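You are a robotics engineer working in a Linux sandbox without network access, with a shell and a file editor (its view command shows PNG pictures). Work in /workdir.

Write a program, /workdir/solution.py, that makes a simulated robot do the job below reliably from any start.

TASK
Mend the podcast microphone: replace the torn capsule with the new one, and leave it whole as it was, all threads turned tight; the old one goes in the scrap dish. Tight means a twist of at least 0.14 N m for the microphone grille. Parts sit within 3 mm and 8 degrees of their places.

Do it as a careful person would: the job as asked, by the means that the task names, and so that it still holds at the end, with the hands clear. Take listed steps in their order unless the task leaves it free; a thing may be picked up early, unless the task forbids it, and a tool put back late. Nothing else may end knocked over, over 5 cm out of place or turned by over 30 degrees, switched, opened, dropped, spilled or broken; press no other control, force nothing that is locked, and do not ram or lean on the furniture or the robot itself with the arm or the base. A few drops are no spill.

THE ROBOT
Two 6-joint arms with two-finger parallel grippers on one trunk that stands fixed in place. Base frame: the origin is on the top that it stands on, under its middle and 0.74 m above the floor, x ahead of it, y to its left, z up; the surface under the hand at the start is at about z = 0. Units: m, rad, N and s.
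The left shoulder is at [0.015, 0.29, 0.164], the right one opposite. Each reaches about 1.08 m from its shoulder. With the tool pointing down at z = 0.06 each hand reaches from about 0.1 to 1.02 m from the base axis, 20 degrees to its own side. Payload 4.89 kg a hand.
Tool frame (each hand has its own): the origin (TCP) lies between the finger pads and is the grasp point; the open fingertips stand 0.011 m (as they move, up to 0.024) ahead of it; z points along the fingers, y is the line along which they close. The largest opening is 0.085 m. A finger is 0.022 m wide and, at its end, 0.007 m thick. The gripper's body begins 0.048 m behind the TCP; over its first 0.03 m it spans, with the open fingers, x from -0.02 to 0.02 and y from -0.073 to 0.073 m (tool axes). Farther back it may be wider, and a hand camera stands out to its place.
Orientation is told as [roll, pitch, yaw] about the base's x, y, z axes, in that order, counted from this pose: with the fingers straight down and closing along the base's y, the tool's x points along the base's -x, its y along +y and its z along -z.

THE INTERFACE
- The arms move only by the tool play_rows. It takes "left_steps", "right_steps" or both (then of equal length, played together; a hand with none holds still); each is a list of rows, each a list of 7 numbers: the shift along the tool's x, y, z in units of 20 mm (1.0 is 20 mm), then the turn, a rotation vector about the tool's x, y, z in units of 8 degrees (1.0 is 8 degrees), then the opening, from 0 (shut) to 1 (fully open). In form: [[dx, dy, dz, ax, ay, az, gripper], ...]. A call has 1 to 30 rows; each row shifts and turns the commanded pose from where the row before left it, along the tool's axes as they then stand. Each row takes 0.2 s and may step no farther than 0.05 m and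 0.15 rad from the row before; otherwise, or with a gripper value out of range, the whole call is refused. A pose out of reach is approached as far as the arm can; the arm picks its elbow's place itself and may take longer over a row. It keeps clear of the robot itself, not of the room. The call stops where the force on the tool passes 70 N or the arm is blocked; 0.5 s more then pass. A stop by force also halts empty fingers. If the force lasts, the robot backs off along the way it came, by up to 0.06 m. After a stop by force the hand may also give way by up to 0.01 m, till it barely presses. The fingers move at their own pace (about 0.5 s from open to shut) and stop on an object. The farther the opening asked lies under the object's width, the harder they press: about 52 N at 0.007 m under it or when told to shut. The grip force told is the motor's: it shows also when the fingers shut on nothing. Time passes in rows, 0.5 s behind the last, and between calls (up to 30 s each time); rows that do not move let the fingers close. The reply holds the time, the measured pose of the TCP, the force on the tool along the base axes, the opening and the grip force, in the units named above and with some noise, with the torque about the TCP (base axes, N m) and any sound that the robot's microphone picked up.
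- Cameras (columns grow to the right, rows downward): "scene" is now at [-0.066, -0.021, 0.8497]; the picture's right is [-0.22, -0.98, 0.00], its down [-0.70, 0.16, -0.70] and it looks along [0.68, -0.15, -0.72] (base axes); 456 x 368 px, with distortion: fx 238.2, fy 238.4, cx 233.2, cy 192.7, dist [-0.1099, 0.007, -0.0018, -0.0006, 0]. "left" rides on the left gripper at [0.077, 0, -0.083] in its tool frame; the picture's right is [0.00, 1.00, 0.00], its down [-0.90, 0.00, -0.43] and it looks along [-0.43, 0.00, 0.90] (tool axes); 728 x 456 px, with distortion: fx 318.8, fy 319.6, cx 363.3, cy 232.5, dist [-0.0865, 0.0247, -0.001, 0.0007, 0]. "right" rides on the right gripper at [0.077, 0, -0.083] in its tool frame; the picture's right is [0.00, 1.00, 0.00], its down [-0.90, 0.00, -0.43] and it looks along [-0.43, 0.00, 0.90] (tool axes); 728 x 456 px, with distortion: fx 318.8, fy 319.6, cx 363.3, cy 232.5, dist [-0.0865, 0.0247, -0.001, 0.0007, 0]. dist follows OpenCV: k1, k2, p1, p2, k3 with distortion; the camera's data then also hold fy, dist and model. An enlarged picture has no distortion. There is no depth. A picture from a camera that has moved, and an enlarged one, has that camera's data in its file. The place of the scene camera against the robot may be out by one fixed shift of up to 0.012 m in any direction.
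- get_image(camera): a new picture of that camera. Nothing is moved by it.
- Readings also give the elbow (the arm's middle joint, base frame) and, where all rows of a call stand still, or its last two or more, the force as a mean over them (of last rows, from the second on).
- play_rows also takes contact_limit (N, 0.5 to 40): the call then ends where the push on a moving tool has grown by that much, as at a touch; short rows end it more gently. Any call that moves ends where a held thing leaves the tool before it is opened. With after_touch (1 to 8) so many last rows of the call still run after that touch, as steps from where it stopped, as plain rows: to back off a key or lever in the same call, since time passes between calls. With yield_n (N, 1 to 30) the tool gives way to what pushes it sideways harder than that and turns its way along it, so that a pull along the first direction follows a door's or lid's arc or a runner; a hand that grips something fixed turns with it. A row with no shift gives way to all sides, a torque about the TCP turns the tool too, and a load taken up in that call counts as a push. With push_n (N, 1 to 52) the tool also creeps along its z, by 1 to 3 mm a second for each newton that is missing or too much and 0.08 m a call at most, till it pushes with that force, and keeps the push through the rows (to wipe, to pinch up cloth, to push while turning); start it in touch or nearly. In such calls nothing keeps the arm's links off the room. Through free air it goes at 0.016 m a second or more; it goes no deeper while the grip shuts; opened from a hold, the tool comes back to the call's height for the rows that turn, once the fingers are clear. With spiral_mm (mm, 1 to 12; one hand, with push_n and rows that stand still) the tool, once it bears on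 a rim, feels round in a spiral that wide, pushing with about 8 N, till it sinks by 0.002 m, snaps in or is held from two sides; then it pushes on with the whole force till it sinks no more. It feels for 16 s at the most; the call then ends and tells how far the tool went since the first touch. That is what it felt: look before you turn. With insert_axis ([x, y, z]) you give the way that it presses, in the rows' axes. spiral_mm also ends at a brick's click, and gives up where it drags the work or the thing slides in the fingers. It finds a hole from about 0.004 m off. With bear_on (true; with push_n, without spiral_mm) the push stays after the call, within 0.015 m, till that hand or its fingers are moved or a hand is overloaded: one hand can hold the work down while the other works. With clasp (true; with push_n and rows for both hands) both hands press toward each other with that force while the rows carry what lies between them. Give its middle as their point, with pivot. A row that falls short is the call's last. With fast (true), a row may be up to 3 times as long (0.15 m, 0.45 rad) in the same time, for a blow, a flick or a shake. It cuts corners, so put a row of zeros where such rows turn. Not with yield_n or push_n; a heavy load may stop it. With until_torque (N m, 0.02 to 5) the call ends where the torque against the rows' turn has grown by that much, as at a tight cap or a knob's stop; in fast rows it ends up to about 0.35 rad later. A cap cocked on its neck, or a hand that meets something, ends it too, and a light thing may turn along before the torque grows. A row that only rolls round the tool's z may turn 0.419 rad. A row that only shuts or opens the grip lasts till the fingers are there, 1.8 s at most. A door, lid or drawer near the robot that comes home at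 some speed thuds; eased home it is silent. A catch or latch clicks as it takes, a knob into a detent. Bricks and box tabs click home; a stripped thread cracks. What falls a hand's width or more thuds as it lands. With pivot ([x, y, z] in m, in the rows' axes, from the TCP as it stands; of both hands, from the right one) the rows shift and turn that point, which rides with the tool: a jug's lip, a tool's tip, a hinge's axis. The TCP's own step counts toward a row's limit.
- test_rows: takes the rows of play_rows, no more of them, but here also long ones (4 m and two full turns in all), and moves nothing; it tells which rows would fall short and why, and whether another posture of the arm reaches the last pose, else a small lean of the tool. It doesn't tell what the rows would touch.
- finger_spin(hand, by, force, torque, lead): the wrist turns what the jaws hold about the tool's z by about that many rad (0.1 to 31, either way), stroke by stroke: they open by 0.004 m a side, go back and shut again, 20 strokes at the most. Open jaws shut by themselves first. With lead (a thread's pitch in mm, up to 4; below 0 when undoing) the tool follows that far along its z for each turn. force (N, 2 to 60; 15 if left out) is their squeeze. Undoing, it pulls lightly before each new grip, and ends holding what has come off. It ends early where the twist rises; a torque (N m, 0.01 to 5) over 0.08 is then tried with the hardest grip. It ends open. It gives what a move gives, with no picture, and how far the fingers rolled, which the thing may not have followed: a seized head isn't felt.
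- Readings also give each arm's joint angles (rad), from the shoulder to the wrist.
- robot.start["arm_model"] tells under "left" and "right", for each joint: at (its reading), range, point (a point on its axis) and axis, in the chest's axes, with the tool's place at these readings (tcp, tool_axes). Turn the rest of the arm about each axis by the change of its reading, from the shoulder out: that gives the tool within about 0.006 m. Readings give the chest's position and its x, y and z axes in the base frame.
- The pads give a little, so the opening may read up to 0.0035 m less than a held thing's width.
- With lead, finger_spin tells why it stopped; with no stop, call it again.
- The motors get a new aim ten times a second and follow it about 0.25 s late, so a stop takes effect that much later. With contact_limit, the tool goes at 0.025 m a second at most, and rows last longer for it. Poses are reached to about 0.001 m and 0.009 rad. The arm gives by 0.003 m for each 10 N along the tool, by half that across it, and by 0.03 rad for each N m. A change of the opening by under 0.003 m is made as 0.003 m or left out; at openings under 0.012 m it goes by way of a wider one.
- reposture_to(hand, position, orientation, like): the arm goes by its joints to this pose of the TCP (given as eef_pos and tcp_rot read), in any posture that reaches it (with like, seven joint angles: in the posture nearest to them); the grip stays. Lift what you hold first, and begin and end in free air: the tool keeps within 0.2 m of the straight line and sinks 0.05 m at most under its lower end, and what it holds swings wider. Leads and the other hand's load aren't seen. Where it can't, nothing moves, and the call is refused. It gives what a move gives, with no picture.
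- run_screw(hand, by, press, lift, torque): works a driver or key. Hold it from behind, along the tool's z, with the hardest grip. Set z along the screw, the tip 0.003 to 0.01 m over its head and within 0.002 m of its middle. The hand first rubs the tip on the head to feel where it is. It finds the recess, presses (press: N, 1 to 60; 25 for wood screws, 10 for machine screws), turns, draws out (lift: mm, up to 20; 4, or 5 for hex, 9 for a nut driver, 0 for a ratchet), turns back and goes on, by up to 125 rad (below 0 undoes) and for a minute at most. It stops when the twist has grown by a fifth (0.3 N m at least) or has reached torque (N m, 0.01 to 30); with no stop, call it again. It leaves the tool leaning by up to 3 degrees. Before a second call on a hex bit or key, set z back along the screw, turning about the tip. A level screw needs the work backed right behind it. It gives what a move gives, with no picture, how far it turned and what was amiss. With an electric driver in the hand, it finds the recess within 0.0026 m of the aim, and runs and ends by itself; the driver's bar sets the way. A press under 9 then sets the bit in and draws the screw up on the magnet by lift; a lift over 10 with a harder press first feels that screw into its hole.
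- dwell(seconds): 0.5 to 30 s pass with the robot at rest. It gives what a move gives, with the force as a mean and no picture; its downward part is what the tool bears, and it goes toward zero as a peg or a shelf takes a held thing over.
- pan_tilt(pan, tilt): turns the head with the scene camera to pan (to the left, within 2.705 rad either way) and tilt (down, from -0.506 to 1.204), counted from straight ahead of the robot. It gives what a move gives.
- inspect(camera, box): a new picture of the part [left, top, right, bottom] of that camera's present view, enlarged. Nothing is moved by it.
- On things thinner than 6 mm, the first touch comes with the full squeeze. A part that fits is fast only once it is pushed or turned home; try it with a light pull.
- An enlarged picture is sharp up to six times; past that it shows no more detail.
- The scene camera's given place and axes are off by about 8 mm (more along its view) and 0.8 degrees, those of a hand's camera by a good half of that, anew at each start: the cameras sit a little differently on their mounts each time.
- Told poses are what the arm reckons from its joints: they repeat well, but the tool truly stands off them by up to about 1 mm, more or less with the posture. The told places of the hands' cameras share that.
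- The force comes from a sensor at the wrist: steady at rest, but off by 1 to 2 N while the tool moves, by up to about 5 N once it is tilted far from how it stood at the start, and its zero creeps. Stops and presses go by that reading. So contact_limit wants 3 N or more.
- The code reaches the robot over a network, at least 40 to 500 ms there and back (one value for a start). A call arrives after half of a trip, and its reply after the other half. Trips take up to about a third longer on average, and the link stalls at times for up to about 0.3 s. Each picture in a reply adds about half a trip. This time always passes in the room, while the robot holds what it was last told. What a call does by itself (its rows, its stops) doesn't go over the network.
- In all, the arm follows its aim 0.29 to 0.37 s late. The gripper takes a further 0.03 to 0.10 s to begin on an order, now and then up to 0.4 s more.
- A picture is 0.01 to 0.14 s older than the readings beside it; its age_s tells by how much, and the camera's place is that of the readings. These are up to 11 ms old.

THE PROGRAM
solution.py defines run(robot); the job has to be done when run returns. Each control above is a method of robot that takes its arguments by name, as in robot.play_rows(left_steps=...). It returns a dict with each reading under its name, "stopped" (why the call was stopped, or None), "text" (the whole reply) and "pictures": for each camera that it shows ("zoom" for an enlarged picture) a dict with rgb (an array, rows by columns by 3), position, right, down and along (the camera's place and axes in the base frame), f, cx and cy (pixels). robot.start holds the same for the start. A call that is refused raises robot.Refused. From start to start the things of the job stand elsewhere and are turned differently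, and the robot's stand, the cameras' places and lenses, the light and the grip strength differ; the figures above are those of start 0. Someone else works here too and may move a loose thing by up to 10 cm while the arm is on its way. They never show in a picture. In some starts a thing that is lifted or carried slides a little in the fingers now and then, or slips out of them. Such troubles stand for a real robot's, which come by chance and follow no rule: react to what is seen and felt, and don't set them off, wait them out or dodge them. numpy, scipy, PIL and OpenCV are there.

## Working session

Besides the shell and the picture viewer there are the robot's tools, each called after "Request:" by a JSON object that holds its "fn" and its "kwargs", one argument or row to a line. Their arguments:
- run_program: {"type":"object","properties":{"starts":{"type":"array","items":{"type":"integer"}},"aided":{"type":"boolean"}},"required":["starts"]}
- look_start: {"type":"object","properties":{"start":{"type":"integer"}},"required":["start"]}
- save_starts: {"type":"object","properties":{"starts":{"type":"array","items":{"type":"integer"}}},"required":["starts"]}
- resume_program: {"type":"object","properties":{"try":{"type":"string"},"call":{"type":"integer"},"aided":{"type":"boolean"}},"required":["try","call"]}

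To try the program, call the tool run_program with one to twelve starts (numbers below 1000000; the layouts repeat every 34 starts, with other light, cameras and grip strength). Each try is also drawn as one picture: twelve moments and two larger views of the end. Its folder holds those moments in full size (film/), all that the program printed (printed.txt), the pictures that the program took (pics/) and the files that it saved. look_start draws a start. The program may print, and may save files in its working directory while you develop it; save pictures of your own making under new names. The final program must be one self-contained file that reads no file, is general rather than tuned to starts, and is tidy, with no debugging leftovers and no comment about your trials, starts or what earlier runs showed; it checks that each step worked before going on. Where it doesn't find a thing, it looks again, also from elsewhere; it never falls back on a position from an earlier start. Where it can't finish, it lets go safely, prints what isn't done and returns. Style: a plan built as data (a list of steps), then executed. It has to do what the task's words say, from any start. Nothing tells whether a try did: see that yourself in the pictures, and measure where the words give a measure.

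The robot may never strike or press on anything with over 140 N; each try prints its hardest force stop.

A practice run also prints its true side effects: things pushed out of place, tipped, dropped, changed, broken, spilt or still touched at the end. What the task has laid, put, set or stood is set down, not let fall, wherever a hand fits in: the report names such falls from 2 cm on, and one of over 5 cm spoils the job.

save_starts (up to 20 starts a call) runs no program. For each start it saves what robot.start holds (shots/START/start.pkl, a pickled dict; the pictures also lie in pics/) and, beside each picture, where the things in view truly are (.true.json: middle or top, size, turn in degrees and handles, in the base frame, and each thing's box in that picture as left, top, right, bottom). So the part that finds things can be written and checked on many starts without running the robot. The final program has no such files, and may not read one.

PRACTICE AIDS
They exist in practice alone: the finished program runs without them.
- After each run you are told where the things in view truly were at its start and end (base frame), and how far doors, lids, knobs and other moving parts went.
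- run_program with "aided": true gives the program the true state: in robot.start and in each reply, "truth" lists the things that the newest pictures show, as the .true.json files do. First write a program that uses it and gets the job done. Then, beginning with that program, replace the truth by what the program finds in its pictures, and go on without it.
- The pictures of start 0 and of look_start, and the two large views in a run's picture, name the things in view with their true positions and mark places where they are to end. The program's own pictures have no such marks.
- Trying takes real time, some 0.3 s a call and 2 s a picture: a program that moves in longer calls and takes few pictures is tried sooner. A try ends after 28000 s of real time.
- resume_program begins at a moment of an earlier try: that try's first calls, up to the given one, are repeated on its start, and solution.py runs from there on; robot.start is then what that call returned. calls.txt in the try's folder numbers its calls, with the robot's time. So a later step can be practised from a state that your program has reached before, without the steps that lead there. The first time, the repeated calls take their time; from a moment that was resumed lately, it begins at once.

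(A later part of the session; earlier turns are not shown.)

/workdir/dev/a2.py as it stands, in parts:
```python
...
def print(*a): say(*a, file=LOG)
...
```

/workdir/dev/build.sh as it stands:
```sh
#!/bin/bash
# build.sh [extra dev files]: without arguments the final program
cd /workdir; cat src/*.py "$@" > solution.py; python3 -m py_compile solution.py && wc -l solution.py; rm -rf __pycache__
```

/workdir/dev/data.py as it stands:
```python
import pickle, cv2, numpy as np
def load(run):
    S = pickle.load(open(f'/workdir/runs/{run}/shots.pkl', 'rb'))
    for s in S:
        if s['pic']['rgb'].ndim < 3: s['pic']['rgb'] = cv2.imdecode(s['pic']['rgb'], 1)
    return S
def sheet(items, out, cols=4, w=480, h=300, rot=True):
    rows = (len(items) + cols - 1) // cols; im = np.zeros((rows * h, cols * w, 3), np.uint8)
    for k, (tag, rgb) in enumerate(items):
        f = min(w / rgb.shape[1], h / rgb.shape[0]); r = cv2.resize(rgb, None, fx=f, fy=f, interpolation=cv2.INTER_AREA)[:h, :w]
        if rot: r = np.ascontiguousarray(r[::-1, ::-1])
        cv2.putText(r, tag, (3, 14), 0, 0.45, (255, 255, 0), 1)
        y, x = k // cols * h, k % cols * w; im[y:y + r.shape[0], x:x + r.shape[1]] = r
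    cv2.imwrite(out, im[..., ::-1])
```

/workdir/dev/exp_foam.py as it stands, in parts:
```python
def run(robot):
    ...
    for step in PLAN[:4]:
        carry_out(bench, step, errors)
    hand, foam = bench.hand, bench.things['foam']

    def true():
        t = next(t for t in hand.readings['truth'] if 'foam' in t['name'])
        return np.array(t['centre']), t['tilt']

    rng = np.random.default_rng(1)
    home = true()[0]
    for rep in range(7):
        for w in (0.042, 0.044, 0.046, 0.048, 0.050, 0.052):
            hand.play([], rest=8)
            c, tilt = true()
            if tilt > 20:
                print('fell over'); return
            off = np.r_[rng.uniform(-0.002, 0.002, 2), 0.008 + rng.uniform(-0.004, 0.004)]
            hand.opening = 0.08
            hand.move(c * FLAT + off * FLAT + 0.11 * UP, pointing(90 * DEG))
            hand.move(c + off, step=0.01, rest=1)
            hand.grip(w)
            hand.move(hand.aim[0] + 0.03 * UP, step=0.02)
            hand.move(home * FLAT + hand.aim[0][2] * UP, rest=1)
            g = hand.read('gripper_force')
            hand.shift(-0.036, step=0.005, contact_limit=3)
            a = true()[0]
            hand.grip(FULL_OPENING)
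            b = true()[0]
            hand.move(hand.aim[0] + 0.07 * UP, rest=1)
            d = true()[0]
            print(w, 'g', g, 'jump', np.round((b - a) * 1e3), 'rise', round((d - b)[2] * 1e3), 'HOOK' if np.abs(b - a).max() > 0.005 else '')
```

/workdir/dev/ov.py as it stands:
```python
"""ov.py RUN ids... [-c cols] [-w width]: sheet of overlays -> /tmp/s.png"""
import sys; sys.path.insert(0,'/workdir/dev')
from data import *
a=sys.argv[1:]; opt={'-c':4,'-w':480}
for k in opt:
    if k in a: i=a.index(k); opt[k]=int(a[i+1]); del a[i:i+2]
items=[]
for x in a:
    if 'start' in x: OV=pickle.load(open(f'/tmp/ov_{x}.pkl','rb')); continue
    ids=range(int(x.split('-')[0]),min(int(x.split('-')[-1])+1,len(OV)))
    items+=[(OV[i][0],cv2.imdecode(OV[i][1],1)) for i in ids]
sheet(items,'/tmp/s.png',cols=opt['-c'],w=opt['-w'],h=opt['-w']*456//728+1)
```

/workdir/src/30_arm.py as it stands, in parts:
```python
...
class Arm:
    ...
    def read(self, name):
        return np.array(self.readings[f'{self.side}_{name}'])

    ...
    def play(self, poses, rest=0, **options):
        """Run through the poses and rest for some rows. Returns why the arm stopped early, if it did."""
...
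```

Request:
{"fn": "run_program", "kwargs": {
  "starts": [65,15],
  "aided": true
}}

```text
start 65: the program ran to its end; ended at 751 s after 445 calls; force stops 0; side effects: none; picture: runs/037_start65/film.png
truly, at the start (base frame, m): foam windscreen middle [0.59, -0.115, 0.164], turned 90.0 degrees; new capsule middle [0.62, 0.085, 0.045], turned 90.0 degrees; microphone grille middle [0.59, -0.115, 0.153], turned 90.0 degrees; scrap dish top [0.61, -0.315, 0.014], turned 90.0 degrees; scrap dish middle [0.61, -0.315, 0.021], turned 90.0 degrees; microphone leaflet middle [0.239, -0.202, 0.133], turned 91.0 degrees; podcast microphone middle [0.59, -0.115, 0.074], turned 90.0 degrees; podcast microphone tray middle [0.52, -0.115, 0.016], turned 90.0 degrees; reel deck zero button middle [0.592, -0.775, 0.154], slid to -0.0 (shut 0.0, open 0.002)
truly, at the end (base frame, m): foam windscreen middle [0.446, -0.222, 0.042], turned 101.0 degrees; new capsule middle [0.62, 0.085, 0.045], turned 90.0 degrees; microphone grille middle [0.59, -0.115, 0.153], turned 91.0 degrees; scrap dish top [0.61, -0.315, 0.014], turned 90.0 degrees; podcast microphone middle [0.59, -0.115, 0.074], turned 90.0 degrees; podcast microphone tray middle [0.52, -0.115, 0.016], turned 90.0 degrees; microphone leaflet middle [0.239, -0.202, 0.133], turned 91.0 degrees; scrap dish middle [0.61, -0.315, 0.021], turned 90.0 degrees
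truly, parts that move: reel deck zero button slides from 0 (shut) to 2 (open) mm: -0 at the start, -0 to -0 on the way, -0 at the end
0.042 g 5.3 jump [ 0.  0. -2.] rise 0 
0.044 g 5.0 jump [ 0.  0. -1.] rise 0 
0.046 g 2.6 jump [ 0.  0. -3.] rise 0 
0.048 g 2.9 jump [ 0.  0. -2.] rise 0 
0.05 g 2.0 jump [ 0.  0. -2.] rise 0 
0.052 g 1.4 jump [ 0.  0. -2.] rise 0 
0.042 g 4.9 jump [-1.  0. -1.] rise 0 
0.044 g 3.0 jump [ 0.  0. -2.] rise 0 
0.046 g 2.3 jump [ 0.  0. -2.] rise 0 
0.048 g 2.6 jump [ 0.  0. -1.] rise 0 
0.05 g 2.2 jump [0. 0. 0.] rise 0 
0.052 g 2.2 jump [ 0.  0. -2.] rise 0 
0.042 g 3.9 jump [-13.   0.  11.] rise -12 HOOK
0.044 g 3.4 jump [0. 0. 0.] rise 0 
0.046 g 3.6 jump [ 0.  0. -1.] rise 0 
0.048 g 2.3 jump [ 0.  0. -2.] rise 0 
0.05 g 2.4 jump [ 1.  0. -1.] rise 0 
0.052 g 1.8 jump [ 0.  0. -3.] rise 0 
0.042 g 4.6 jump [ 0.  0. -1.] rise 0 
0.044 g 2.9 jump [0. 0. 0.] rise 0 
0.046 g 2.3 jump [ 0.  0. -1.] rise 0 
0.048 g 1.7 jump [ 0.  0. -1.] rise 0 
0.05 g 2.2 jump [ 0.  0. -3.] rise 0 
0.052 g 2.2 jump [ 0.  0. -3.] rise 0 
0.042 g 4.2 jump [ 1.  0. -1.] rise 0 
0.044 g 3.3 jump [ 0.  0. -2.] rise 0 
0.046 g 2.9 jump [0. 0. 0.] rise 0 
0.048 g 1.9 jump [ 0.  0. -1.] rise 0 
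0.05 g 5.2 jump [ 0.  0. -2.] rise 0 
0.052 g 2.5 jump [ 0.  0. -1.] rise 0 
0.042 g 4.1 jump [ 0.  0. -2.] rise 0 
0.044 g 4.4 jump [0. 0. 0.] rise 0 
0.046 g 2.4 jump [ 1.  0. -1.] rise 0 
0.048 g 1.8 jump [ 0.  0. -1.] rise 0 
0.05 g 2.5 jump [ 0.  0. -2.] rise 0 
0.052 g 2.6 jump [ 0.  0. -1.] rise 0 
0.042 g 5.4 jump [0. 0. 0.] rise 0 
0.044 g 4.0 jump [ 0.  0. -1.] rise 0 
0.046 g 2.6 jump [ 0.  0. -1.] rise 0 
0.048 g 2.0 jump [ 0.  0. -1.] rise 0 
0.05 g 3.0 jump [ 0.  0. -1.] rise 0 
0.052 g 2.2 jump [ 0.  0. -1.] rise 0

start 15: the program ran to its end; ended at 787 s after 440 calls; force stops 0; side effects: none; picture: runs/037_start15/film.png
truly, at the start (base frame, m): foam windscreen middle [0.59, -0.015, 0.164], turned 90.0 degrees; new capsule middle [0.62, 0.185, 0.045], turned 90.0 degrees; microphone grille middle [0.59, -0.015, 0.153], turned 90.0 degrees; scrap dish top [0.61, -0.215, 0.014], turned 90.0 degrees; scrap dish middle [0.61, -0.215, 0.021], turned 90.0 degrees; podcast microphone middle [0.59, -0.015, 0.074], turned 90.0 degrees; podcast microphone tray middle [0.52, -0.015, 0.016], turned 90.0 degrees
truly, at the end (base frame, m): foam windscreen middle [0.447, -0.121, 0.042], turned 101.0 degrees; new capsule middle [0.62, 0.185, 0.045], turned 90.0 degrees; microphone grille middle [0.591, -0.015, 0.153], turned 91.0 degrees; scrap dish top [0.61, -0.215, 0.014], turned 90.0 degrees; podcast microphone tray middle [0.52, -0.015, 0.016], turned 90.0 degrees; podcast microphone middle [0.591, -0.015, 0.074], turned 91.0 degrees; scrap dish middle [0.61, -0.215, 0.021], turned 90.0 degrees; microphone leaflet middle [0.21, 0.008, 0.133], turned 87.0 degrees
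0.042 g 4.0 jump [ 0.  0. -1.] rise 0 
0.044 g 2.9 jump [ 0.  0. -1.] rise 0 
0.046 g 2.5 jump [ 0.  0. -2.] rise 0 
0.048 g 2.0 jump [ 0.  0. -2.] rise 0 
0.05 g 1.9 jump [ 0.  0. -3.] rise 0 
0.052 g 1.4 jump [ 0.  0. -3.] rise 0 
0.042 g 3.3 jump [ 0.  0. -1.] rise 0 
0.044 g 2.8 jump [ 0.  0. -1.] rise 0 
0.046 g 2.0 jump [ 0.  0. -1.] rise 0 
0.048 g 2.8 jump [ 0.  0. -2.] rise 0 
0.05 g 2.7 jump [ 0.  0. -1.] rise 0 
0.052 g 2.3 jump [ 0.  0. -3.] rise 0 
0.042 g 3.7 jump [0. 0. 0.] rise 0 
0.044 g 3.6 jump [0. 0. 0.] rise 0 
0.046 g 3.1 jump [ 0.  0. -1.] rise 0 
0.048 g 2.1 jump [ 0.  0. -1.] rise 0 
0.05 g 2.5 jump [ 0.  0. -1.] rise 0 
0.052 g 1.6 jump [ 0.  0. -1.] rise 0 
0.042 g 3.8 jump [0. 0. 0.] rise 0 
0.044 g 2.8 jump [ 0. -1. -1.] rise 0 
0.046 g 2.2 jump [ 0.  1. -1.] rise 0 
0.048 g 2.2 jump [ 0.  0. -1.] rise 0 
0.05 g 1.2 jump [ 0.  0. -1.] rise 0 
0.052 g 1.6 jump [ 0.  0. -3.] rise 0 
0.042 g 3.0 jump [ 0.  0. -1.] rise 0 
0.044 g 2.6 jump [-1.  0. -1.] rise 0 
0.046 g 2.2 jump [ 0.  0. -1.] rise 0 
0.048 g 2.4 jump [ 1.  0. -1.] rise 0 
0.05 g 2.1 jump [ 0.  0. -3.] rise 0 
0.052 g 2.9 jump [ 0.  0. -2.] rise 0 
0.042 g 4.1 jump [ 0.  0. -1.] rise 0 
0.044 g 3.1 jump [ 0.  0. -1.] rise 0 
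0.046 g 2.5 jump [ 0.  0. -2.] rise 0 
0.048 g 2.3 jump [ 0.  0. -2.] rise 0 
0.05 g 5.7 jump [0. 0. 1.] rise 0 
0.052 g 1.8 jump [ 0.  0. -2.] rise 0 
0.042 g 3.8 jump [ 0.  0. -1.] rise 0 
0.044 g 3.0 jump [0. 0. 0.] rise 0 
0.046 g 2.4 jump [ 0.  0. -1.] rise 0 
0.048 g 2.6 jump [ 0.  0. -1.] rise 0 
0.05 g 1.6 jump [ 0.  0. -2.] rise 0 
0.052 g 1.7 jump [ 0.  0. -3.] rise 0
```

```bash
cd /workdir; cat > dev/cling.py <<'E'
import pickle,glob,numpy as np,collections,sys
# every release of a part by the right hand: how it moves in the opening call and the following ones
n=collections.Counter()
for f in sorted(glob.glob(f'/workdir/runs/{sys.argv[1]}_start*/rec.pkl')):
    try: start,calls=pickle.load(open(f,'rb'))
    except Exception as e: continue
    rows=[(i,k,r) for i,(nm,k,r) in enumerate(calls,1) if nm=='play_rows' and isinstance(r,dict) and 'truth' in r]
    for j in range(len(rows)-4):
        (i,k,r),(i2,k2,r2)=rows[j:j+2]
        if not(r['right_gripper_force']>0.4 and r2['right_gripper_width']>r['right_gripper_width']+0.006): continue
        for t in r['truth']:
            if 'centre' not in t or np.linalg.norm(np.array(t['centre'])-r['right_eef_pos'])>0.03 or 'podcast' in t['name']: continue
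            g=lambda r:next((np.array(u['centre']) for u in r['truth'] if u['name']==t['name'] and 'centre' in u),None)
            P=[g(x[2]) for x in rows[j:j+5]]
            if any(p is None for p in P): continue
            key=t['name'],'mat' if r['right_eef_pos'][2]<0.09 else 'mic'
            n[key]+=1
            if (P[1]-P[0])[2]>0.0025 or ((P[2]-P[1])[2]>0.0025 and rows[j+2][2]['right_gripper_width']>r['right_gripper_width']+0.006):
                print(f.split('/')[3],i,key,r['right_gripper_width'],r['right_gripper_force'],[(x[2]['time'],((p-P[0])*1e3).round().astype(int).tolist()) for x,p in zip(rows[j:j+5],P)])
print(n)
E
timeout 560 python3 dev/cling.py '0*'
```

```text
024_start15 54 ('foam windscreen', 'mat') 0.0445 3.7 [(99.9, [0, 0, 0]), (101.2, [6, -10, 8]), (102.7, [6, -9, 78]), (104.5, [6, -14, -1]), (107.1, [6, -14, -1])]
035_start125 59 ('foam windscreen', 'mat') 0.0444 2.2 [(100.0, [0, 0, 0]), (101.2, [4, -13, 11]), (102.5, [5, -12, -1]), (104.4, [5, -12, -1]), (106.6, [5, -12, -1])]
036_start65 61 ('foam windscreen', 'mat') 0.0456 2.4 [(103.9, [0, 0, 0]), (105.3, [13, 5, 11]), (106.7, [14, 5, 81]), (108.2, [13, 6, -2]), (110.6, [13, 6, -2])]
Counter({('microphone grille', 'mic'): 453, ('new capsule', 'mic'): 384, ('inner pop screen', 'mic'): 330, ('inner pop screen', 'mat'): 92, ('microphone grille', 'mat'): 82, ('foam windscreen', 'mat'): 60, ('torn capsule', 'mat'): 51, ('foam windscreen', 'mic'): 46, ('scrap dish', 'mat'): 37, ('torn capsule', 'mic'): 5})
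```

```bash
cd /workdir; python3 - <<'E'
s=open('dev/exp_foam.py').read()
s=s.replace("    for rep in range(7):\n        for w in (0.042, 0.044, 0.046, 0.048, 0.050, 0.052):","    log = {}\n    for rep in range(14):\n        for w in (0.036, 0.041, 0.050, 0.0505):")
s=s.replace("print('fell over'); return","print('fell over', log); return")
i=s.index("            print(w, 'g'")
s=s[:i]+"""            log.setdefault(w, []).append(f'{g:.1f}' + ('H' if (b - a)[2] > 0.005 else '') + ('R' if (d - b)[2] > 0.02 else ''))
    for w in log: print(w, ' '.join(log[w]))
"""
s=s.replace("rng = np.random.default_rng(1)","rng = np.random.default_rng(int(hand.readings['time'] * 10))")
s=s.replace("hand.play([], rest=8)","hand.play([], rest=3)")
open('dev/exp_foam.py','w').write(s)
E
dev/build.sh dev/exp_foam.py
```

```text
1396 solution.py
```

Request:
{"fn": "run_program", "kwargs": {
  "starts": [65,15,125,3],
  "aided": true
}}

```text
start 65: the program ran to its end; ended at 918 s after 576 calls; force stops 2, the hardest at 70 N; side effects: none; picture: runs/038_start65/film.png
truly, at the start (base frame, m): foam windscreen middle [0.59, -0.115, 0.164], turned 90.0 degrees; new capsule middle [0.62, 0.085, 0.045], turned 90.0 degrees; microphone grille middle [0.59, -0.115, 0.153], turned 90.0 degrees; scrap dish top [0.61, -0.315, 0.014], turned 90.0 degrees; scrap dish middle [0.61, -0.315, 0.021], turned 90.0 degrees; microphone leaflet middle [0.239, -0.202, 0.133], turned 91.0 degrees; podcast microphone middle [0.59, -0.115, 0.074], turned 90.0 degrees; podcast microphone tray middle [0.52, -0.115, 0.016], turned 90.0 degrees; reel deck zero button middle [0.592, -0.775, 0.154], slid to -0.0 (shut 0.0, open 0.002)
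truly, at the end (base frame, m): foam windscreen middle [0.444, -0.218, 0.042], turned 101.0 degrees; new capsule middle [0.62, 0.085, 0.045], turned 90.0 degrees; microphone grille middle [0.589, -0.114, 0.153], turned 91.0 degrees; scrap dish top [0.61, -0.315, 0.014], turned 90.0 degrees; podcast microphone tray middle [0.52, -0.115, 0.016], turned 90.0 degrees; podcast microphone middle [0.589, -0.114, 0.074], turned 90.0 degrees; microphone leaflet middle [0.239, -0.202, 0.133], turned 91.0 degrees; scrap dish middle [0.61, -0.315, 0.021], turned 90.0 degrees
truly, parts that move: reel deck zero button slides from 0 (shut) to 2 (open) mm: -0 at the start, -0 to -0 on the way, -0 at the end
0.036 7.3 12.4 6.9 7.5 1.2 7.2H 7.3HR 7.8 7.3 7.4 7.1 10.4 8.1 8.2
0.041 5.0 4.2 4.2 3.8 4.4 4.2 4.5 4.1 3.5 4.1 5.9 5.1 4.6 4.4
0.05 1.8 2.7 2.2 2.1 1.9 2.6 2.9 2.7 2.0 2.6 2.2 2.5 2.3 2.1
0.0505 1.6 2.6 2.6 2.3 2.5 2.3 2.6 1.8 2.3 1.6 2.1 1.9 2.3 2.1

start 15: the program ran to its end; ended at 971 s after 570 calls; force stops 0; side effects: none; picture: runs/038_start15/film.png
truly, at the start (base frame, m): foam windscreen middle [0.59, -0.015, 0.164], turned 90.0 degrees; new capsule middle [0.62, 0.185, 0.045], turned 90.0 degrees; microphone grille middle [0.59, -0.015, 0.153], turned 90.0 degrees; scrap dish top [0.61, -0.215, 0.014], turned 90.0 degrees; scrap dish middle [0.61, -0.215, 0.021], turned 90.0 degrees; podcast microphone middle [0.59, -0.015, 0.074], turned 90.0 degrees; podcast microphone tray middle [0.52, -0.015, 0.016], turned 90.0 degrees
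truly, at the end (base frame, m): foam windscreen middle [0.447, -0.119, 0.042], turned 79.0 degrees; new capsule middle [0.62, 0.185, 0.045], turned 90.0 degrees; microphone grille middle [0.591, -0.016, 0.153], turned 91.0 degrees; scrap dish top [0.61, -0.215, 0.014], turned 90.0 degrees; podcast microphone tray middle [0.52, -0.015, 0.016], turned 90.0 degrees; podcast microphone middle [0.591, -0.016, 0.074], turned 90.0 degrees; scrap dish middle [0.61, -0.215, 0.021], turned 90.0 degrees; microphone leaflet middle [0.21, 0.008, 0.133], turned 87.0 degrees
0.036 7.3 7.5 7.7 6.7 7.3 6.7 6.7 6.6 6.8 6.6 6.4 6.4 6.1 6.6
0.041 4.8 4.6 4.5 4.3 3.6 4.1 4.0 4.4 3.4 3.9 4.3 4.1 3.8 3.8
0.05 2.5 1.4 1.0 2.8 2.0 1.9 2.3 1.7 2.2 1.9 1.7 3.1 5.9 1.7
0.0505 1.6 1.6 2.1 2.3 2.3 1.8 1.3 3.2 2.3 1.2 2.3 0.7 2.0 2.2

start 125: the program ran to its end; ended at 857 s after 570 calls; force stops 0; side effects: none; picture: runs/038_start125/film.png
truly, at the start (base frame, m): foam windscreen middle [0.59, -0.065, 0.164], turned 90.0 degrees; new capsule middle [0.62, 0.135, 0.045], turned 90.0 degrees; microphone grille middle [0.59, -0.065, 0.153], turned 90.0 degrees; scrap dish top [0.61, -0.265, 0.014], turned 90.0 degrees; microphone leaflet middle [0.182, -0.11, 0.133], turned 83.0 degrees; podcast microphone middle [0.59, -0.065, 0.074], turned 90.0 degrees; podcast microphone tray middle [0.52, -0.065, 0.016], turned 90.0 degrees; scrap dish middle [0.61, -0.265, 0.021], turned 90.0 degrees
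truly, at the end (base frame, m): foam windscreen middle [0.445, -0.17, 0.042], turned 101.0 degrees; new capsule middle [0.62, 0.135, 0.045], turned 90.0 degrees; microphone grille middle [0.59, -0.065, 0.153], turned 91.0 degrees; scrap dish top [0.61, -0.265, 0.014], turned 90.0 degrees; podcast microphone tray middle [0.52, -0.065, 0.016], turned 90.0 degrees; podcast microphone middle [0.59, -0.065, 0.074], turned 91.0 degrees; scrap dish middle [0.61, -0.265, 0.021], turned 90.0 degrees; microphone leaflet middle [0.182, -0.11, 0.133], turned 83.0 degrees
0.036 5.6 5.7 6.0 5.0 6.2 5.3 4.9 5.7 5.7 5.8 5.6 5.3 5.1 5.2
0.041 4.3 3.2 3.9 3.3 3.4 2.8 2.9 3.3 3.7 3.4 2.9 3.0 4.3 3.5
0.05 1.5 1.5 1.3 3.3 1.3 3.5 2.0 2.9 1.8 2.5 1.5 1.8 2.4 1.6
0.0505 1.1 3.1 2.9 3.2 3.9 3.3 3.1 2.6 2.8 2.5 3.3 2.5 1.8 2.5

start 3: the program ran to its end; ended at 862 s after 571 calls; force stops 0; side effects: none; picture: runs/038_start3/film.png
truly, at the start (base frame, m): foam windscreen middle [0.59, -0.015, 0.164], turned 90.0 degrees; new capsule middle [0.62, 0.185, 0.045], turned 90.0 degrees; microphone grille middle [0.59, -0.015, 0.153], turned 90.0 degrees; scrap dish top [0.61, -0.215, 0.014], turned 90.0 degrees; podcast microphone middle [0.59, -0.015, 0.074], turned 90.0 degrees; scrap dish middle [0.61, -0.215, 0.021], turned 90.0 degrees; podcast microphone tray middle [0.52, -0.015, 0.016], turned 90.0 degrees
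truly, at the end (base frame, m): foam windscreen middle [0.444, -0.12, 0.042], turned 101.0 degrees; new capsule middle [0.62, 0.185, 0.045], turned 90.0 degrees; microphone grille middle [0.59, -0.015, 0.153], turned 91.0 degrees; scrap dish top [0.61, -0.215, 0.014], turned 90.0 degrees; podcast microphone tray middle [0.52, -0.015, 0.016], turned 90.0 degrees; podcast microphone middle [0.59, -0.015, 0.074], turned 91.0 degrees; scrap dish middle [0.61, -0.215, 0.021], turned 90.0 degrees; microphone leaflet middle [0.213, -0.083, 0.133], turned 89.0 degrees
0.036 5.8 5.4 5.5 5.5 6.7 5.7 7.4 6.1 6.0 5.7 6.8 6.5 5.6 6.6
0.041 4.4 3.8 3.2 4.8 4.5 4.4 4.3 3.7 4.1 3.6 4.4 3.0 4.3 4.6
0.05 1.3 1.7 2.8 2.2 2.8 2.8 2.3 2.4 2.5 2.2 3.1 2.5 1.4 2.3
0.0505 1.9 1.4 2.2 2.9 1.6 3.1 2.4 2.6 1.3 2.1 3.1 1.1 2.6 2.5
```

```bash
cd /workdir; grep -n "measure.*foam\|!!" /tmp/log_036_start65.txt | cut -c1-170; echo; cat /tmp/log_03[56]_*.txt /tmp/log_029_*.txt 2>/dev/null | grep "> measure" | sed -E 's/.*\| (.*) ([0-9.]+) \[.*/\1 \2/' | python3 -c "
import sys,collections,numpy as np
d=collections.defaultdict(list)
for l in sys.stdin:
    p=l.split()
    try: d[' '.join(p[:-1])].append(float(p[-1]))
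    except: pass
for k,v in d.items(): print(k,len(v),np.percentile(v,[0,2,5,10,25,50,90]).round(2))
"; ls /tmp/log_0* | wc -l
```

```text
56:  > measure ov[13, 14] mic [ 0.9 -0.6  0.0] y | foam 0.45 [0.5, 0.39] err [6.7 0.1 0.6] yaw 0.0/0 tilt 0.0/1
67:!! Setback in the step "take off the foam": the foam is not where it was put.
368:  > measure ov[77, 78] mic [-0.3 -0.1  0.0] y | foam 0.73 [0.63, 0.83] err [ 0.6  0.4 -0.2] yaw -0.0/-11 tilt 0.0/0
371:  > measure ov[79, 80] mic [0.2 0.1 0.0] yaw  | foam 0.65 [0.53, 0.78] err [ 0.0  1.6 -0.7] yaw 0.5/-11 tilt 0.1/0
374:  > measure ov[81, 82] mic [-0.0  0.1  0.0] y | foam 0.48 [0.46, 0.49] err [ 0.4 -0.6  1.6] yaw -0.1/-11 tilt 0.0/0
375:!! Setback in the step "put on the foam": the foam does not show as it should in the fingers.
411:  > measure ov[89, 90] mic [-0.3  0.1  0.0] y | foam 0.77 [0.7, 0.84] err [0.5 0.6 0.1] yaw 90.3/79 tilt 0.0/0
413:  > measure ov[91, 92] mic [ 0.0 -0.0  0.0] y | foam 0.73 [0.55, 0.9] err [0.2 0.1 0.2] yaw 90.3/79 tilt 0.0/0
421:  > measure ov[93, 94] mic [-0.1  0.0  0.0] y | foam 0.89 [0.87, 0.92] err [-0.1 -0.1  0.1] yaw -1.7/80 tilt 0.0/0
424:!! The microphone is mended.

foam 44 [0.18 0.33 0.4  0.41 0.48 0.7  0.89]
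grille 38 [0.58 0.58 0.61 0.62 0.68 0.74 0.79]
pop screen 44 [0.8  0.81 0.81 0.81 0.84 0.86 0.89]
new capsule 27 [0.51 0.52 0.52 0.54 0.55 0.61 0.64]
45
```

```bash
cd /workdir; grep "measure.*foam" /tmp/log_03[56]_*.txt /tmp/log_029_*.txt 2>/dev/null | sed -E 's/\/tmp\/log_//; s/mic \[.*\| //' | cut -c1-140 | head -50; python3 dev/ov.py 036_start65 79 80 81 82 13 14 -c 2 -w 600
```

```text
035_start101.txt:  > measure ov[10, 11] foam 0.47 [0.5, 0.43] err [7.6 0.1 0.7] yaw -0.0/1 tilt 0.1/0
035_start125.txt:  > measure ov[10, 11] foam 0.40 [0.33, 0.46] err [-7.8  2.5  0.6] yaw -0.0/0 tilt 0.0/0
036_start60.txt:  > measure ov[13, 14] foam 0.18 [0.16, -0.06] err [6.5 1.2 7.9] yaw -0.0/5 tilt 0.0/1
036_start60.txt:  > measure ov[75, 76] foam 0.75 [0.7, 0.8] err [ 0.8 -0.9  0.6] yaw 0.6/11 tilt 0.2/0
036_start60.txt:  > measure ov[77, 78] foam 0.51 [0.53, 0.49] err [ 0.8 -1.6  1.3] yaw 0.6/11 tilt 0.5/0
036_start60.txt:  > measure ov[79, 80] foam 0.89 [0.88, 0.9] err [ 1.0 -1.0  0.1] yaw 2.3/11 tilt 0.0/0
036_start61.txt:  > measure ov[13, 14] foam 0.41 [0.36, 0.45] err [-7.1  0.0  0.1] yaw -0.0/1 tilt 0.0/0
036_start61.txt:  > measure ov[73, 74] foam 0.69 [0.59, 0.79] err [-0.3  0.7 -0.2] yaw 0.9/2 tilt 0.3/0
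036_start61.txt:  > measure ov[75, 76] foam 0.72 [0.61, 0.83] err [-0.3  1.6 -1.2] yaw 0.9/2 tilt 0.3/0
036_start61.txt:  > measure ov[77, 78] foam 0.76 [0.63, 0.88] err [-0.3  1.6  0.2] yaw 0.2/1 tilt 0.3/0
036_start61.txt:  > measure ov[79, 80] foam 0.88 [0.86, 0.9] err [-0.4  0.7  0.8] yaw 0.5/3 tilt 0.0/0
036_start62.txt:  > measure ov[13, 14] foam 0.48 [0.54, 0.41] err [ 5.8 -0.6  0.0] yaw -0.0/0 tilt 0.0/1
036_start62.txt:  > measure ov[82, 83] foam 0.64 [0.48, 0.79] err [-0.7 -2.0 -0.3] yaw 1.0/1 tilt 0.0/0
036_start62.txt:  > measure ov[84, 85] foam 0.73 [0.55, 0.91] err [-0.6 -2.7  0.4] yaw 1.0/1 tilt 0.0/0
036_start62.txt:  > measure ov[86, 87] foam 0.90 [0.89, 0.9] err [-0.8 -1.4 -0.1] yaw 0.5/2 tilt 0.0/0
036_start63.txt:  > measure ov[13, 14] foam 0.47 [0.5, 0.44] err [ 5.7 -0.2  0.4] yaw -0.0/1 tilt 0.1/2
036_start63.txt:  > measure ov[74, 75] foam 0.67 [0.49, 0.85] err [-1.2 -1.1 -0.2] yaw 0.6/2 tilt 0.1/0
036_start63.txt:  > measure ov[76, 77] foam 0.60 [0.51, 0.69] err [ 0.0 -1.6 -3.5] yaw 1.1/2 tilt 0.1/0
036_start63.txt:  > measure ov[78, 79] foam 0.89 [0.88, 0.91] err [-1.3 -0.6  0.0] yaw 0.3/-5 tilt 0.0/0
036_start64.txt:  > measure ov[13, 14] foam 0.42 [0.23, 0.6] err [4.1 1.6 1.0] yaw -0.0/1 tilt 3.0/1
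036_start64.txt:  > measure ov[73, 74] foam 0.70 [0.6, 0.81] err [ 0.4 -1.4 -0.5] yaw 0.4/2 tilt 0.0/0
036_start64.txt:  > measure ov[75, 76] foam 0.60 [0.33, 0.86] err [-0.3  0.0 -0.8] yaw 0.4/2 tilt 0.0/0
036_start64.txt:  > measure ov[77, 78] foam 0.89 [0.89, 0.89] err [ 0.1 -0.2 -0.2] yaw 1.9/-1 tilt 0.0/0
036_start65.txt:  > measure ov[13, 14] foam 0.45 [0.5, 0.39] err [6.7 0.1 0.6] yaw 0.0/0 tilt 0.0/1
036_start65.txt:  > measure ov[77, 78] foam 0.73 [0.63, 0.83] err [ 0.6  0.4 -0.2] yaw -0.0/-11 tilt 0.0/0
036_start65.txt:  > measure ov[79, 80] foam 0.65 [0.53, 0.78] err [ 0.0  1.6 -0.7] yaw 0.5/-11 tilt 0.1/0
036_start65.txt:  > measure ov[81, 82] foam 0.48 [0.46, 0.49] err [ 0.4 -0.6  1.6] yaw -0.1/-11 tilt 0.0/0
036_start65.txt:  > measure ov[89, 90] foam 0.77 [0.7, 0.84] err [0.5 0.6 0.1] yaw 90.3/79 tilt 0.0/0
036_start65.txt:  > measure ov[91, 92] foam 0.73 [0.55, 0.9] err [0.2 0.1 0.2] yaw 90.3/79 tilt 0.0/0
036_start65.txt:  > measure ov[93, 94] foam 0.89 [0.87, 0.92] err [-0.1 -0.1  0.1] yaw -1.7/80 tilt 0.0/0
036_start66.txt:  > measure ov[13, 14] foam 0.36 [0.25, 0.46] err [-7.7  3.9 -0.5] yaw -0.0/-11 tilt 0.0/0
036_start66.txt:  > measure ov[74, 75] foam 0.76 [0.66, 0.87] err [-0.2 -0.2  0.5] yaw -0.5/-11 tilt 0.0/0
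036_start66.txt:  > measure ov[76, 77] foam 0.73 [0.56, 0.9] err [-0.3 -1.6 -0.4] yaw -0.5/-11 tilt 0.0/0
036_start66.txt:  > measure ov[78, 79] foam 0.89 [0.87, 0.91] err [-0.1 -0.9  0.0] yaw -1.6/-14 tilt 0.0/0
036_start67.txt:  > measure ov[13, 14] foam 0.43 [0.44, 0.42] err [7.4 0.1 0.5] yaw -0.0/0 tilt 0.0/0
036_start67.txt:  > measure ov[72, 73] foam 0.72 [0.63, 0.82] err [-0.1 -0.8 -0.7] yaw -0.6/9 tilt 0.0/0
036_start67.txt:  > measure ov[74, 75] foam 0.70 [0.48, 0.92] err [-0.9 -1.2  0.3] yaw -0.2/9 tilt 0.1/0
036_start67.txt:  > measure ov[76, 77] foam 0.90 [0.88, 0.91] err [ 0.1 -0.5 -0.0] yaw 2.1/11 tilt 0.0/0
036_start68.txt:  > measure ov[13, 14] foam 0.40 [0.35, 0.45] err [-7.1 -0.4 -1.3] yaw -0.0/0 tilt 0.0/0
036_start68.txt:  > measure ov[71, 72] foam 0.68 [0.52, 0.83] err [ 0.2  1.5 -1.0] yaw -0.0/0 tilt 0.1/0
036_start68.txt:  > measure ov[73, 74] foam 0.60 [0.31, 0.89] err [-0.2  0.4  0.3] yaw -0.0/0 tilt 0.1/0
036_start68.txt:  > measure ov[75, 76] foam 0.70 [0.52, 0.87] err [-0.1  1.7 -0.9] yaw -0.0/0 tilt 0.1/0
036_start68.txt:  > measure ov[77, 78] foam 0.59 [0.29, 0.89] err [-0.3  0.6 -0.2] yaw -0.0/0 tilt 0.1/0
036_start68.txt:  > measure ov[79, 80] foam 0.89 [0.88, 0.91] err [0.1 0.1 0.0] yaw 0.9/2 tilt 0.0/0
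```

View /tmp/s.png

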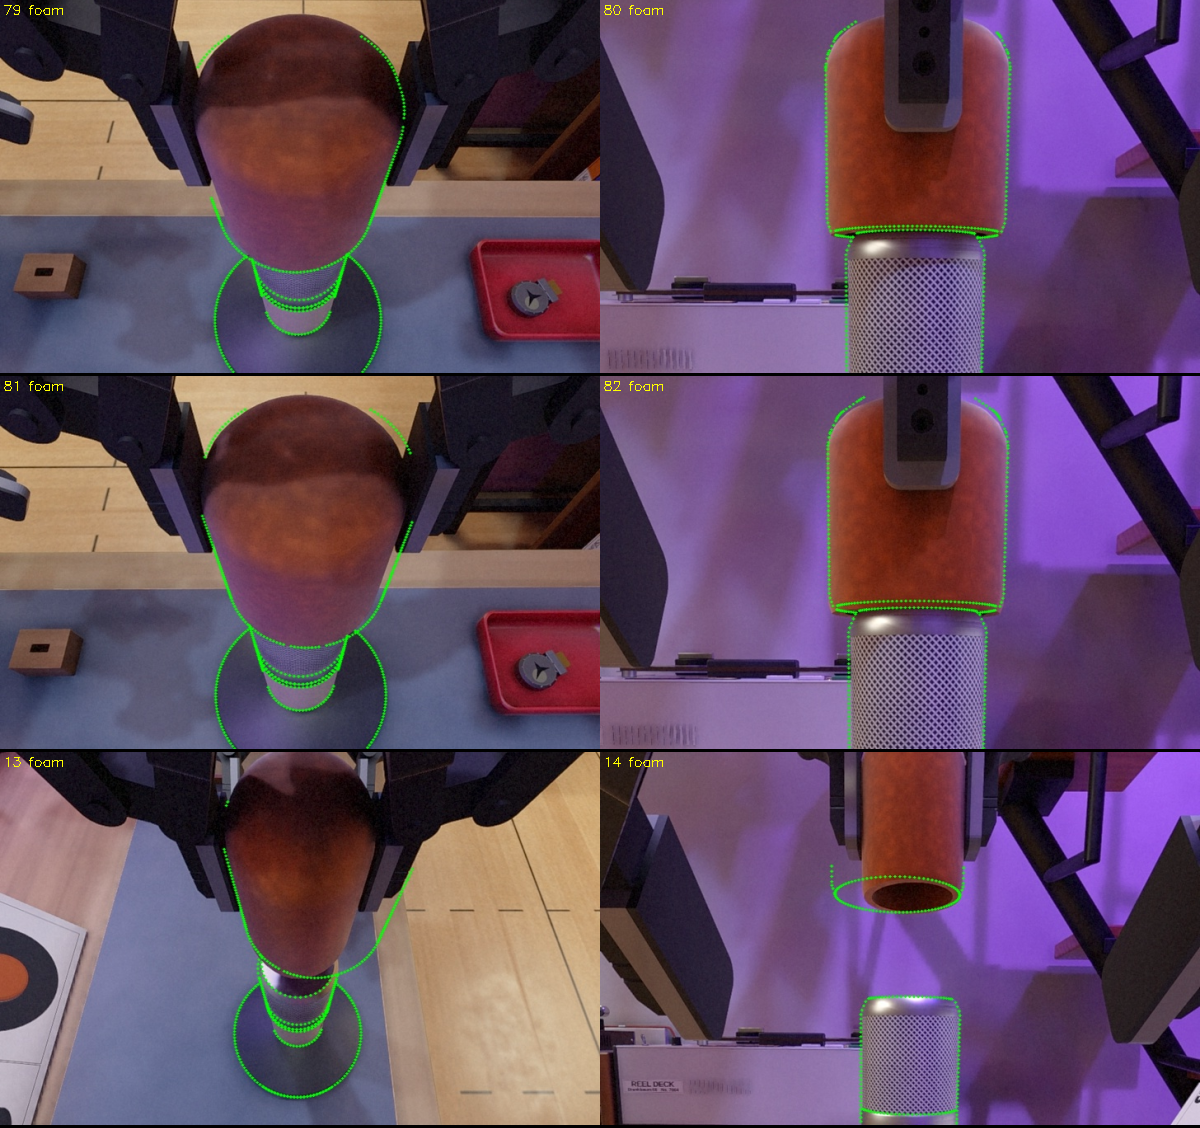

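```bash
cd /workdir; cat dev/replay.py dev/ed.py dev/rp.sh
```

```text
"""replay.py RUN [cur]: replays a recorded try with logging into /tmp/log_RUN.txt; overlays in /tmp/ov_RUN.pkl"""
import sys, pickle, cv2, numpy as np, glob, time, builtins
run=sys.argv[1]; cur='cur' in sys.argv[2:]
start,calls=pickle.load(open(f'/workdir/runs/{run}/rec.pkl','rb'))
src=''.join(open(f).read() for f in sorted(glob.glob('/workdir/src/*.py'))) if cur else open(f'/workdir/runs/{run}/solution.py').read().split('# ---- dev wrapper')[0]
old=open(f'/workdir/runs/{run}/solution.py').read().split('# ---- dev wrapper')[0]
if cur and '# ---- experiment' in old: src+='\n'+old[old.index('# ---- experiment'):]
LOG=open(f'/tmp/log_{run}.txt','w'); np.set_printoptions(precision=1,suppress=True,linewidth=220,floatmode='fixed')
def log(*a): builtins.print(*a,file=LOG)
G={'print':lambda *a: log('!!',*a)}; exec(compile(src,'sol','exec'),G)
NAME={'torn capsule':'torn capsule','new capsule':'new capsule','pop screen':'inner pop screen','grille':'microphone grille','foam':'foam windscreen','microphone':'podcast microphone','dish':'scrap dish'}
truth={}; OV=[]; last=[start]
class End(BaseException): pass
class Robot:
    class Refused(Exception): pass
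    def __init__(s): s.start=start; s.i=0
    def __getattr__(s,name):
        def call(**k):
            if s.i>=len(calls): raise End
            n,kk,r=calls[s.i]; s.i+=1
            if n!=name: log('DIVERGED',s.i,n,name); raise End
            if isinstance(r,str): log('REFUSED',r); raise s.Refused(r)
            r=dict(r); r['pictures']={c:{**p,'rgb':cv2.imdecode(p['rgb'],1)} for c,p in r['pictures'].items()}
            for t in r.get('truth') or []:
                if 'centre' in t: truth[t['name']]=t
            if name=='play_rows':
                h='left' if 'left_steps' in k else 'right'; last[0]=r
                log(f"   . #{s.i} t{r['time']} {h[0]} n{len(k[h+'_steps'])}",r[h+'_eef_pos'],r[h+'_tcp_rot'],'F',r.get(h+'_mean force',r[h+'_contact_force']),'Tz',r[h+'_torque'][2],'w',r[h+'_gripper_width'],'g',r[h+'_gripper_force'],r.get('heard') or '',(r['stopped'] or '')[11:75])
            return r
        return call
def err(b):
    t=truth.get(NAME.get(getattr(b,'name',''),''))
    if not t: return str(b.position*1e3)
    c=b.middle if b.name!='microphone' else b.position+[0,0,0.064]
    return f"err {(c-t['centre'])*1e3} yaw {G['heading'](b.axes)/G['DEG']:.1f}/{t['yaw']-90:.0f} tilt {b.tilt/G['DEG']:.1f}/{t['tilt']}"
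def draw(view,bodies,tag):
    im=(255*(view.rgb/255.)**0.7).astype(np.uint8)
    for b in bodies:
        l,n=view.outline(b,5)
        for u,v in view.project(l@b.axes.T+b.position):
            if abs(u)<5000 and abs(v)<5000: cv2.circle(im,(int(round(u*16)),int(round(v*16))),18,(0,255,0),-1,cv2.LINE_AA,4)
    OV.append((f'{len(OV)} {tag}',cv2.imencode('.jpg',im)[1])); return len(OV)-1
fit0=G['fit']
def fit(views,bodies,freedom,*a,**k):
    fit0(views,bodies,freedom,*a,**k); who=sys._getframe(1).f_code.co_name; who=sys._getframe(2).f_code.co_name if who=='seen' else who
    if who=='measure': return
    ids=[draw(v,bodies,who+' '+getattr(bodies[-1],'name','')) for v in views]
    log(f'  > {who} ov{ids}',' | '.join(f"{getattr(b,'name','?')} ag {[round(float(v.agreement(b)[0]),2) for v in views]} {err(b)}" for b in bodies),*[f'mount {m.position*1e3}' for m in freedom if not m.solids])
G['fit']=fit
VIEWS=[]; view0=G['Bench'].view
def view(bench,arm,*a,**k):
    v=view0(bench,arm,*a,**k); import copy
    st=[]; f=sys._getframe(1)
    while f and f.f_code.co_name!='carry_out':
        if f.f_code.co_name not in('g','<genexpr>','<listcomp>'): st.append(f.f_code.co_name)
        f=f.f_back
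    VIEWS.append(dict(who=st,side=arm.side,pic=dict(rgb=cv2.imencode('.png',v.rgb)[1],position=v.origin,right=v.axes[0],down=v.axes[1],along=v.axes[2],f=v.f,cx=v.middle[0],cy=v.middle[1]),
        mount=(arm.mount.position.copy(),arm.mount.axes.copy()),arms={x.side:(x.position,x.axes,x.width) for x in (bench.hand,bench.helper)},
        things={n:(t.position.copy(),t.axes.copy(),t.state) for n,t in bench.things.items()},stack=[p.name for p in bench.mic.stack],truth=copy.deepcopy(truth),ov=len(OV)))
    LAST[:]=LAST[-1:]+[v]; return v
G['Bench'].view=view
measure0=G['Bench'].measure; LAST=[]
def measure(bench,part,*a,**k):
    r=measure0(bench,part,*a,**k); vs=LAST[-2:]
    log(f'  > measure ov{[draw(v,[bench.mic,part],part.name) for v in vs]} mic {err(bench.mic)[4:22]} | {part.name} {r:.2f} {[round(float(v.agreement(part)[0]),2) for v in vs]} {err(part)}'); return r
G['Bench'].measure=measure
def wrap(f):
    def g(bench,thing):
        t=time.process_time(); log(f'== {f.__name__} {thing.name} t{last[0]["time"]}'); return f(bench,thing)
    return g
for k in G['LOOSE']: G['LOOSE'][k]=wrap(G['LOOSE'][k])
for st in G['PLAN']:
    for k in st.ways: st.ways[k]=wrap(st.ways[k])
t0=time.time()
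try: G['run'](Robot())
except End: log('END OF RECORD')
except Exception:
    import traceback; log(traceback.format_exc())
log('cpu',round(time.time()-t0)); LOG.close(); pickle.dump(VIEWS,open(f'/tmp/views_{run}.pkl','wb')); pickle.dump(OV,open(f'/tmp/ov_{run}.pkl','wb'))
def sub(f, *pairs):
    p='/workdir/src/'+f; s=open(p).read()
    for a,b in zip(pairs[::2],pairs[1::2]):
        assert s.count(a)==1,(s.count(a),a)
        s=s.replace(a,b)
    open(p,'w').write(s)
def between(f,a,b,new):
    p='/workdir/src/'+f; s=open(p).read()
    assert s.count(a)==1,(s.count(a),a)
    i=s.index(a); j=s.index(b,i+len(a)) if b else len(s)
    open(p,'w').write(s[:i]+new+s[j:])
#!/bin/bash
cd /workdir; ls runs | grep "^$1" | OMP_NUM_THREADS=1 OPENBLAS_NUM_THREADS=1 xargs -P2 -I{} python3 dev/replay.py {} $2
```

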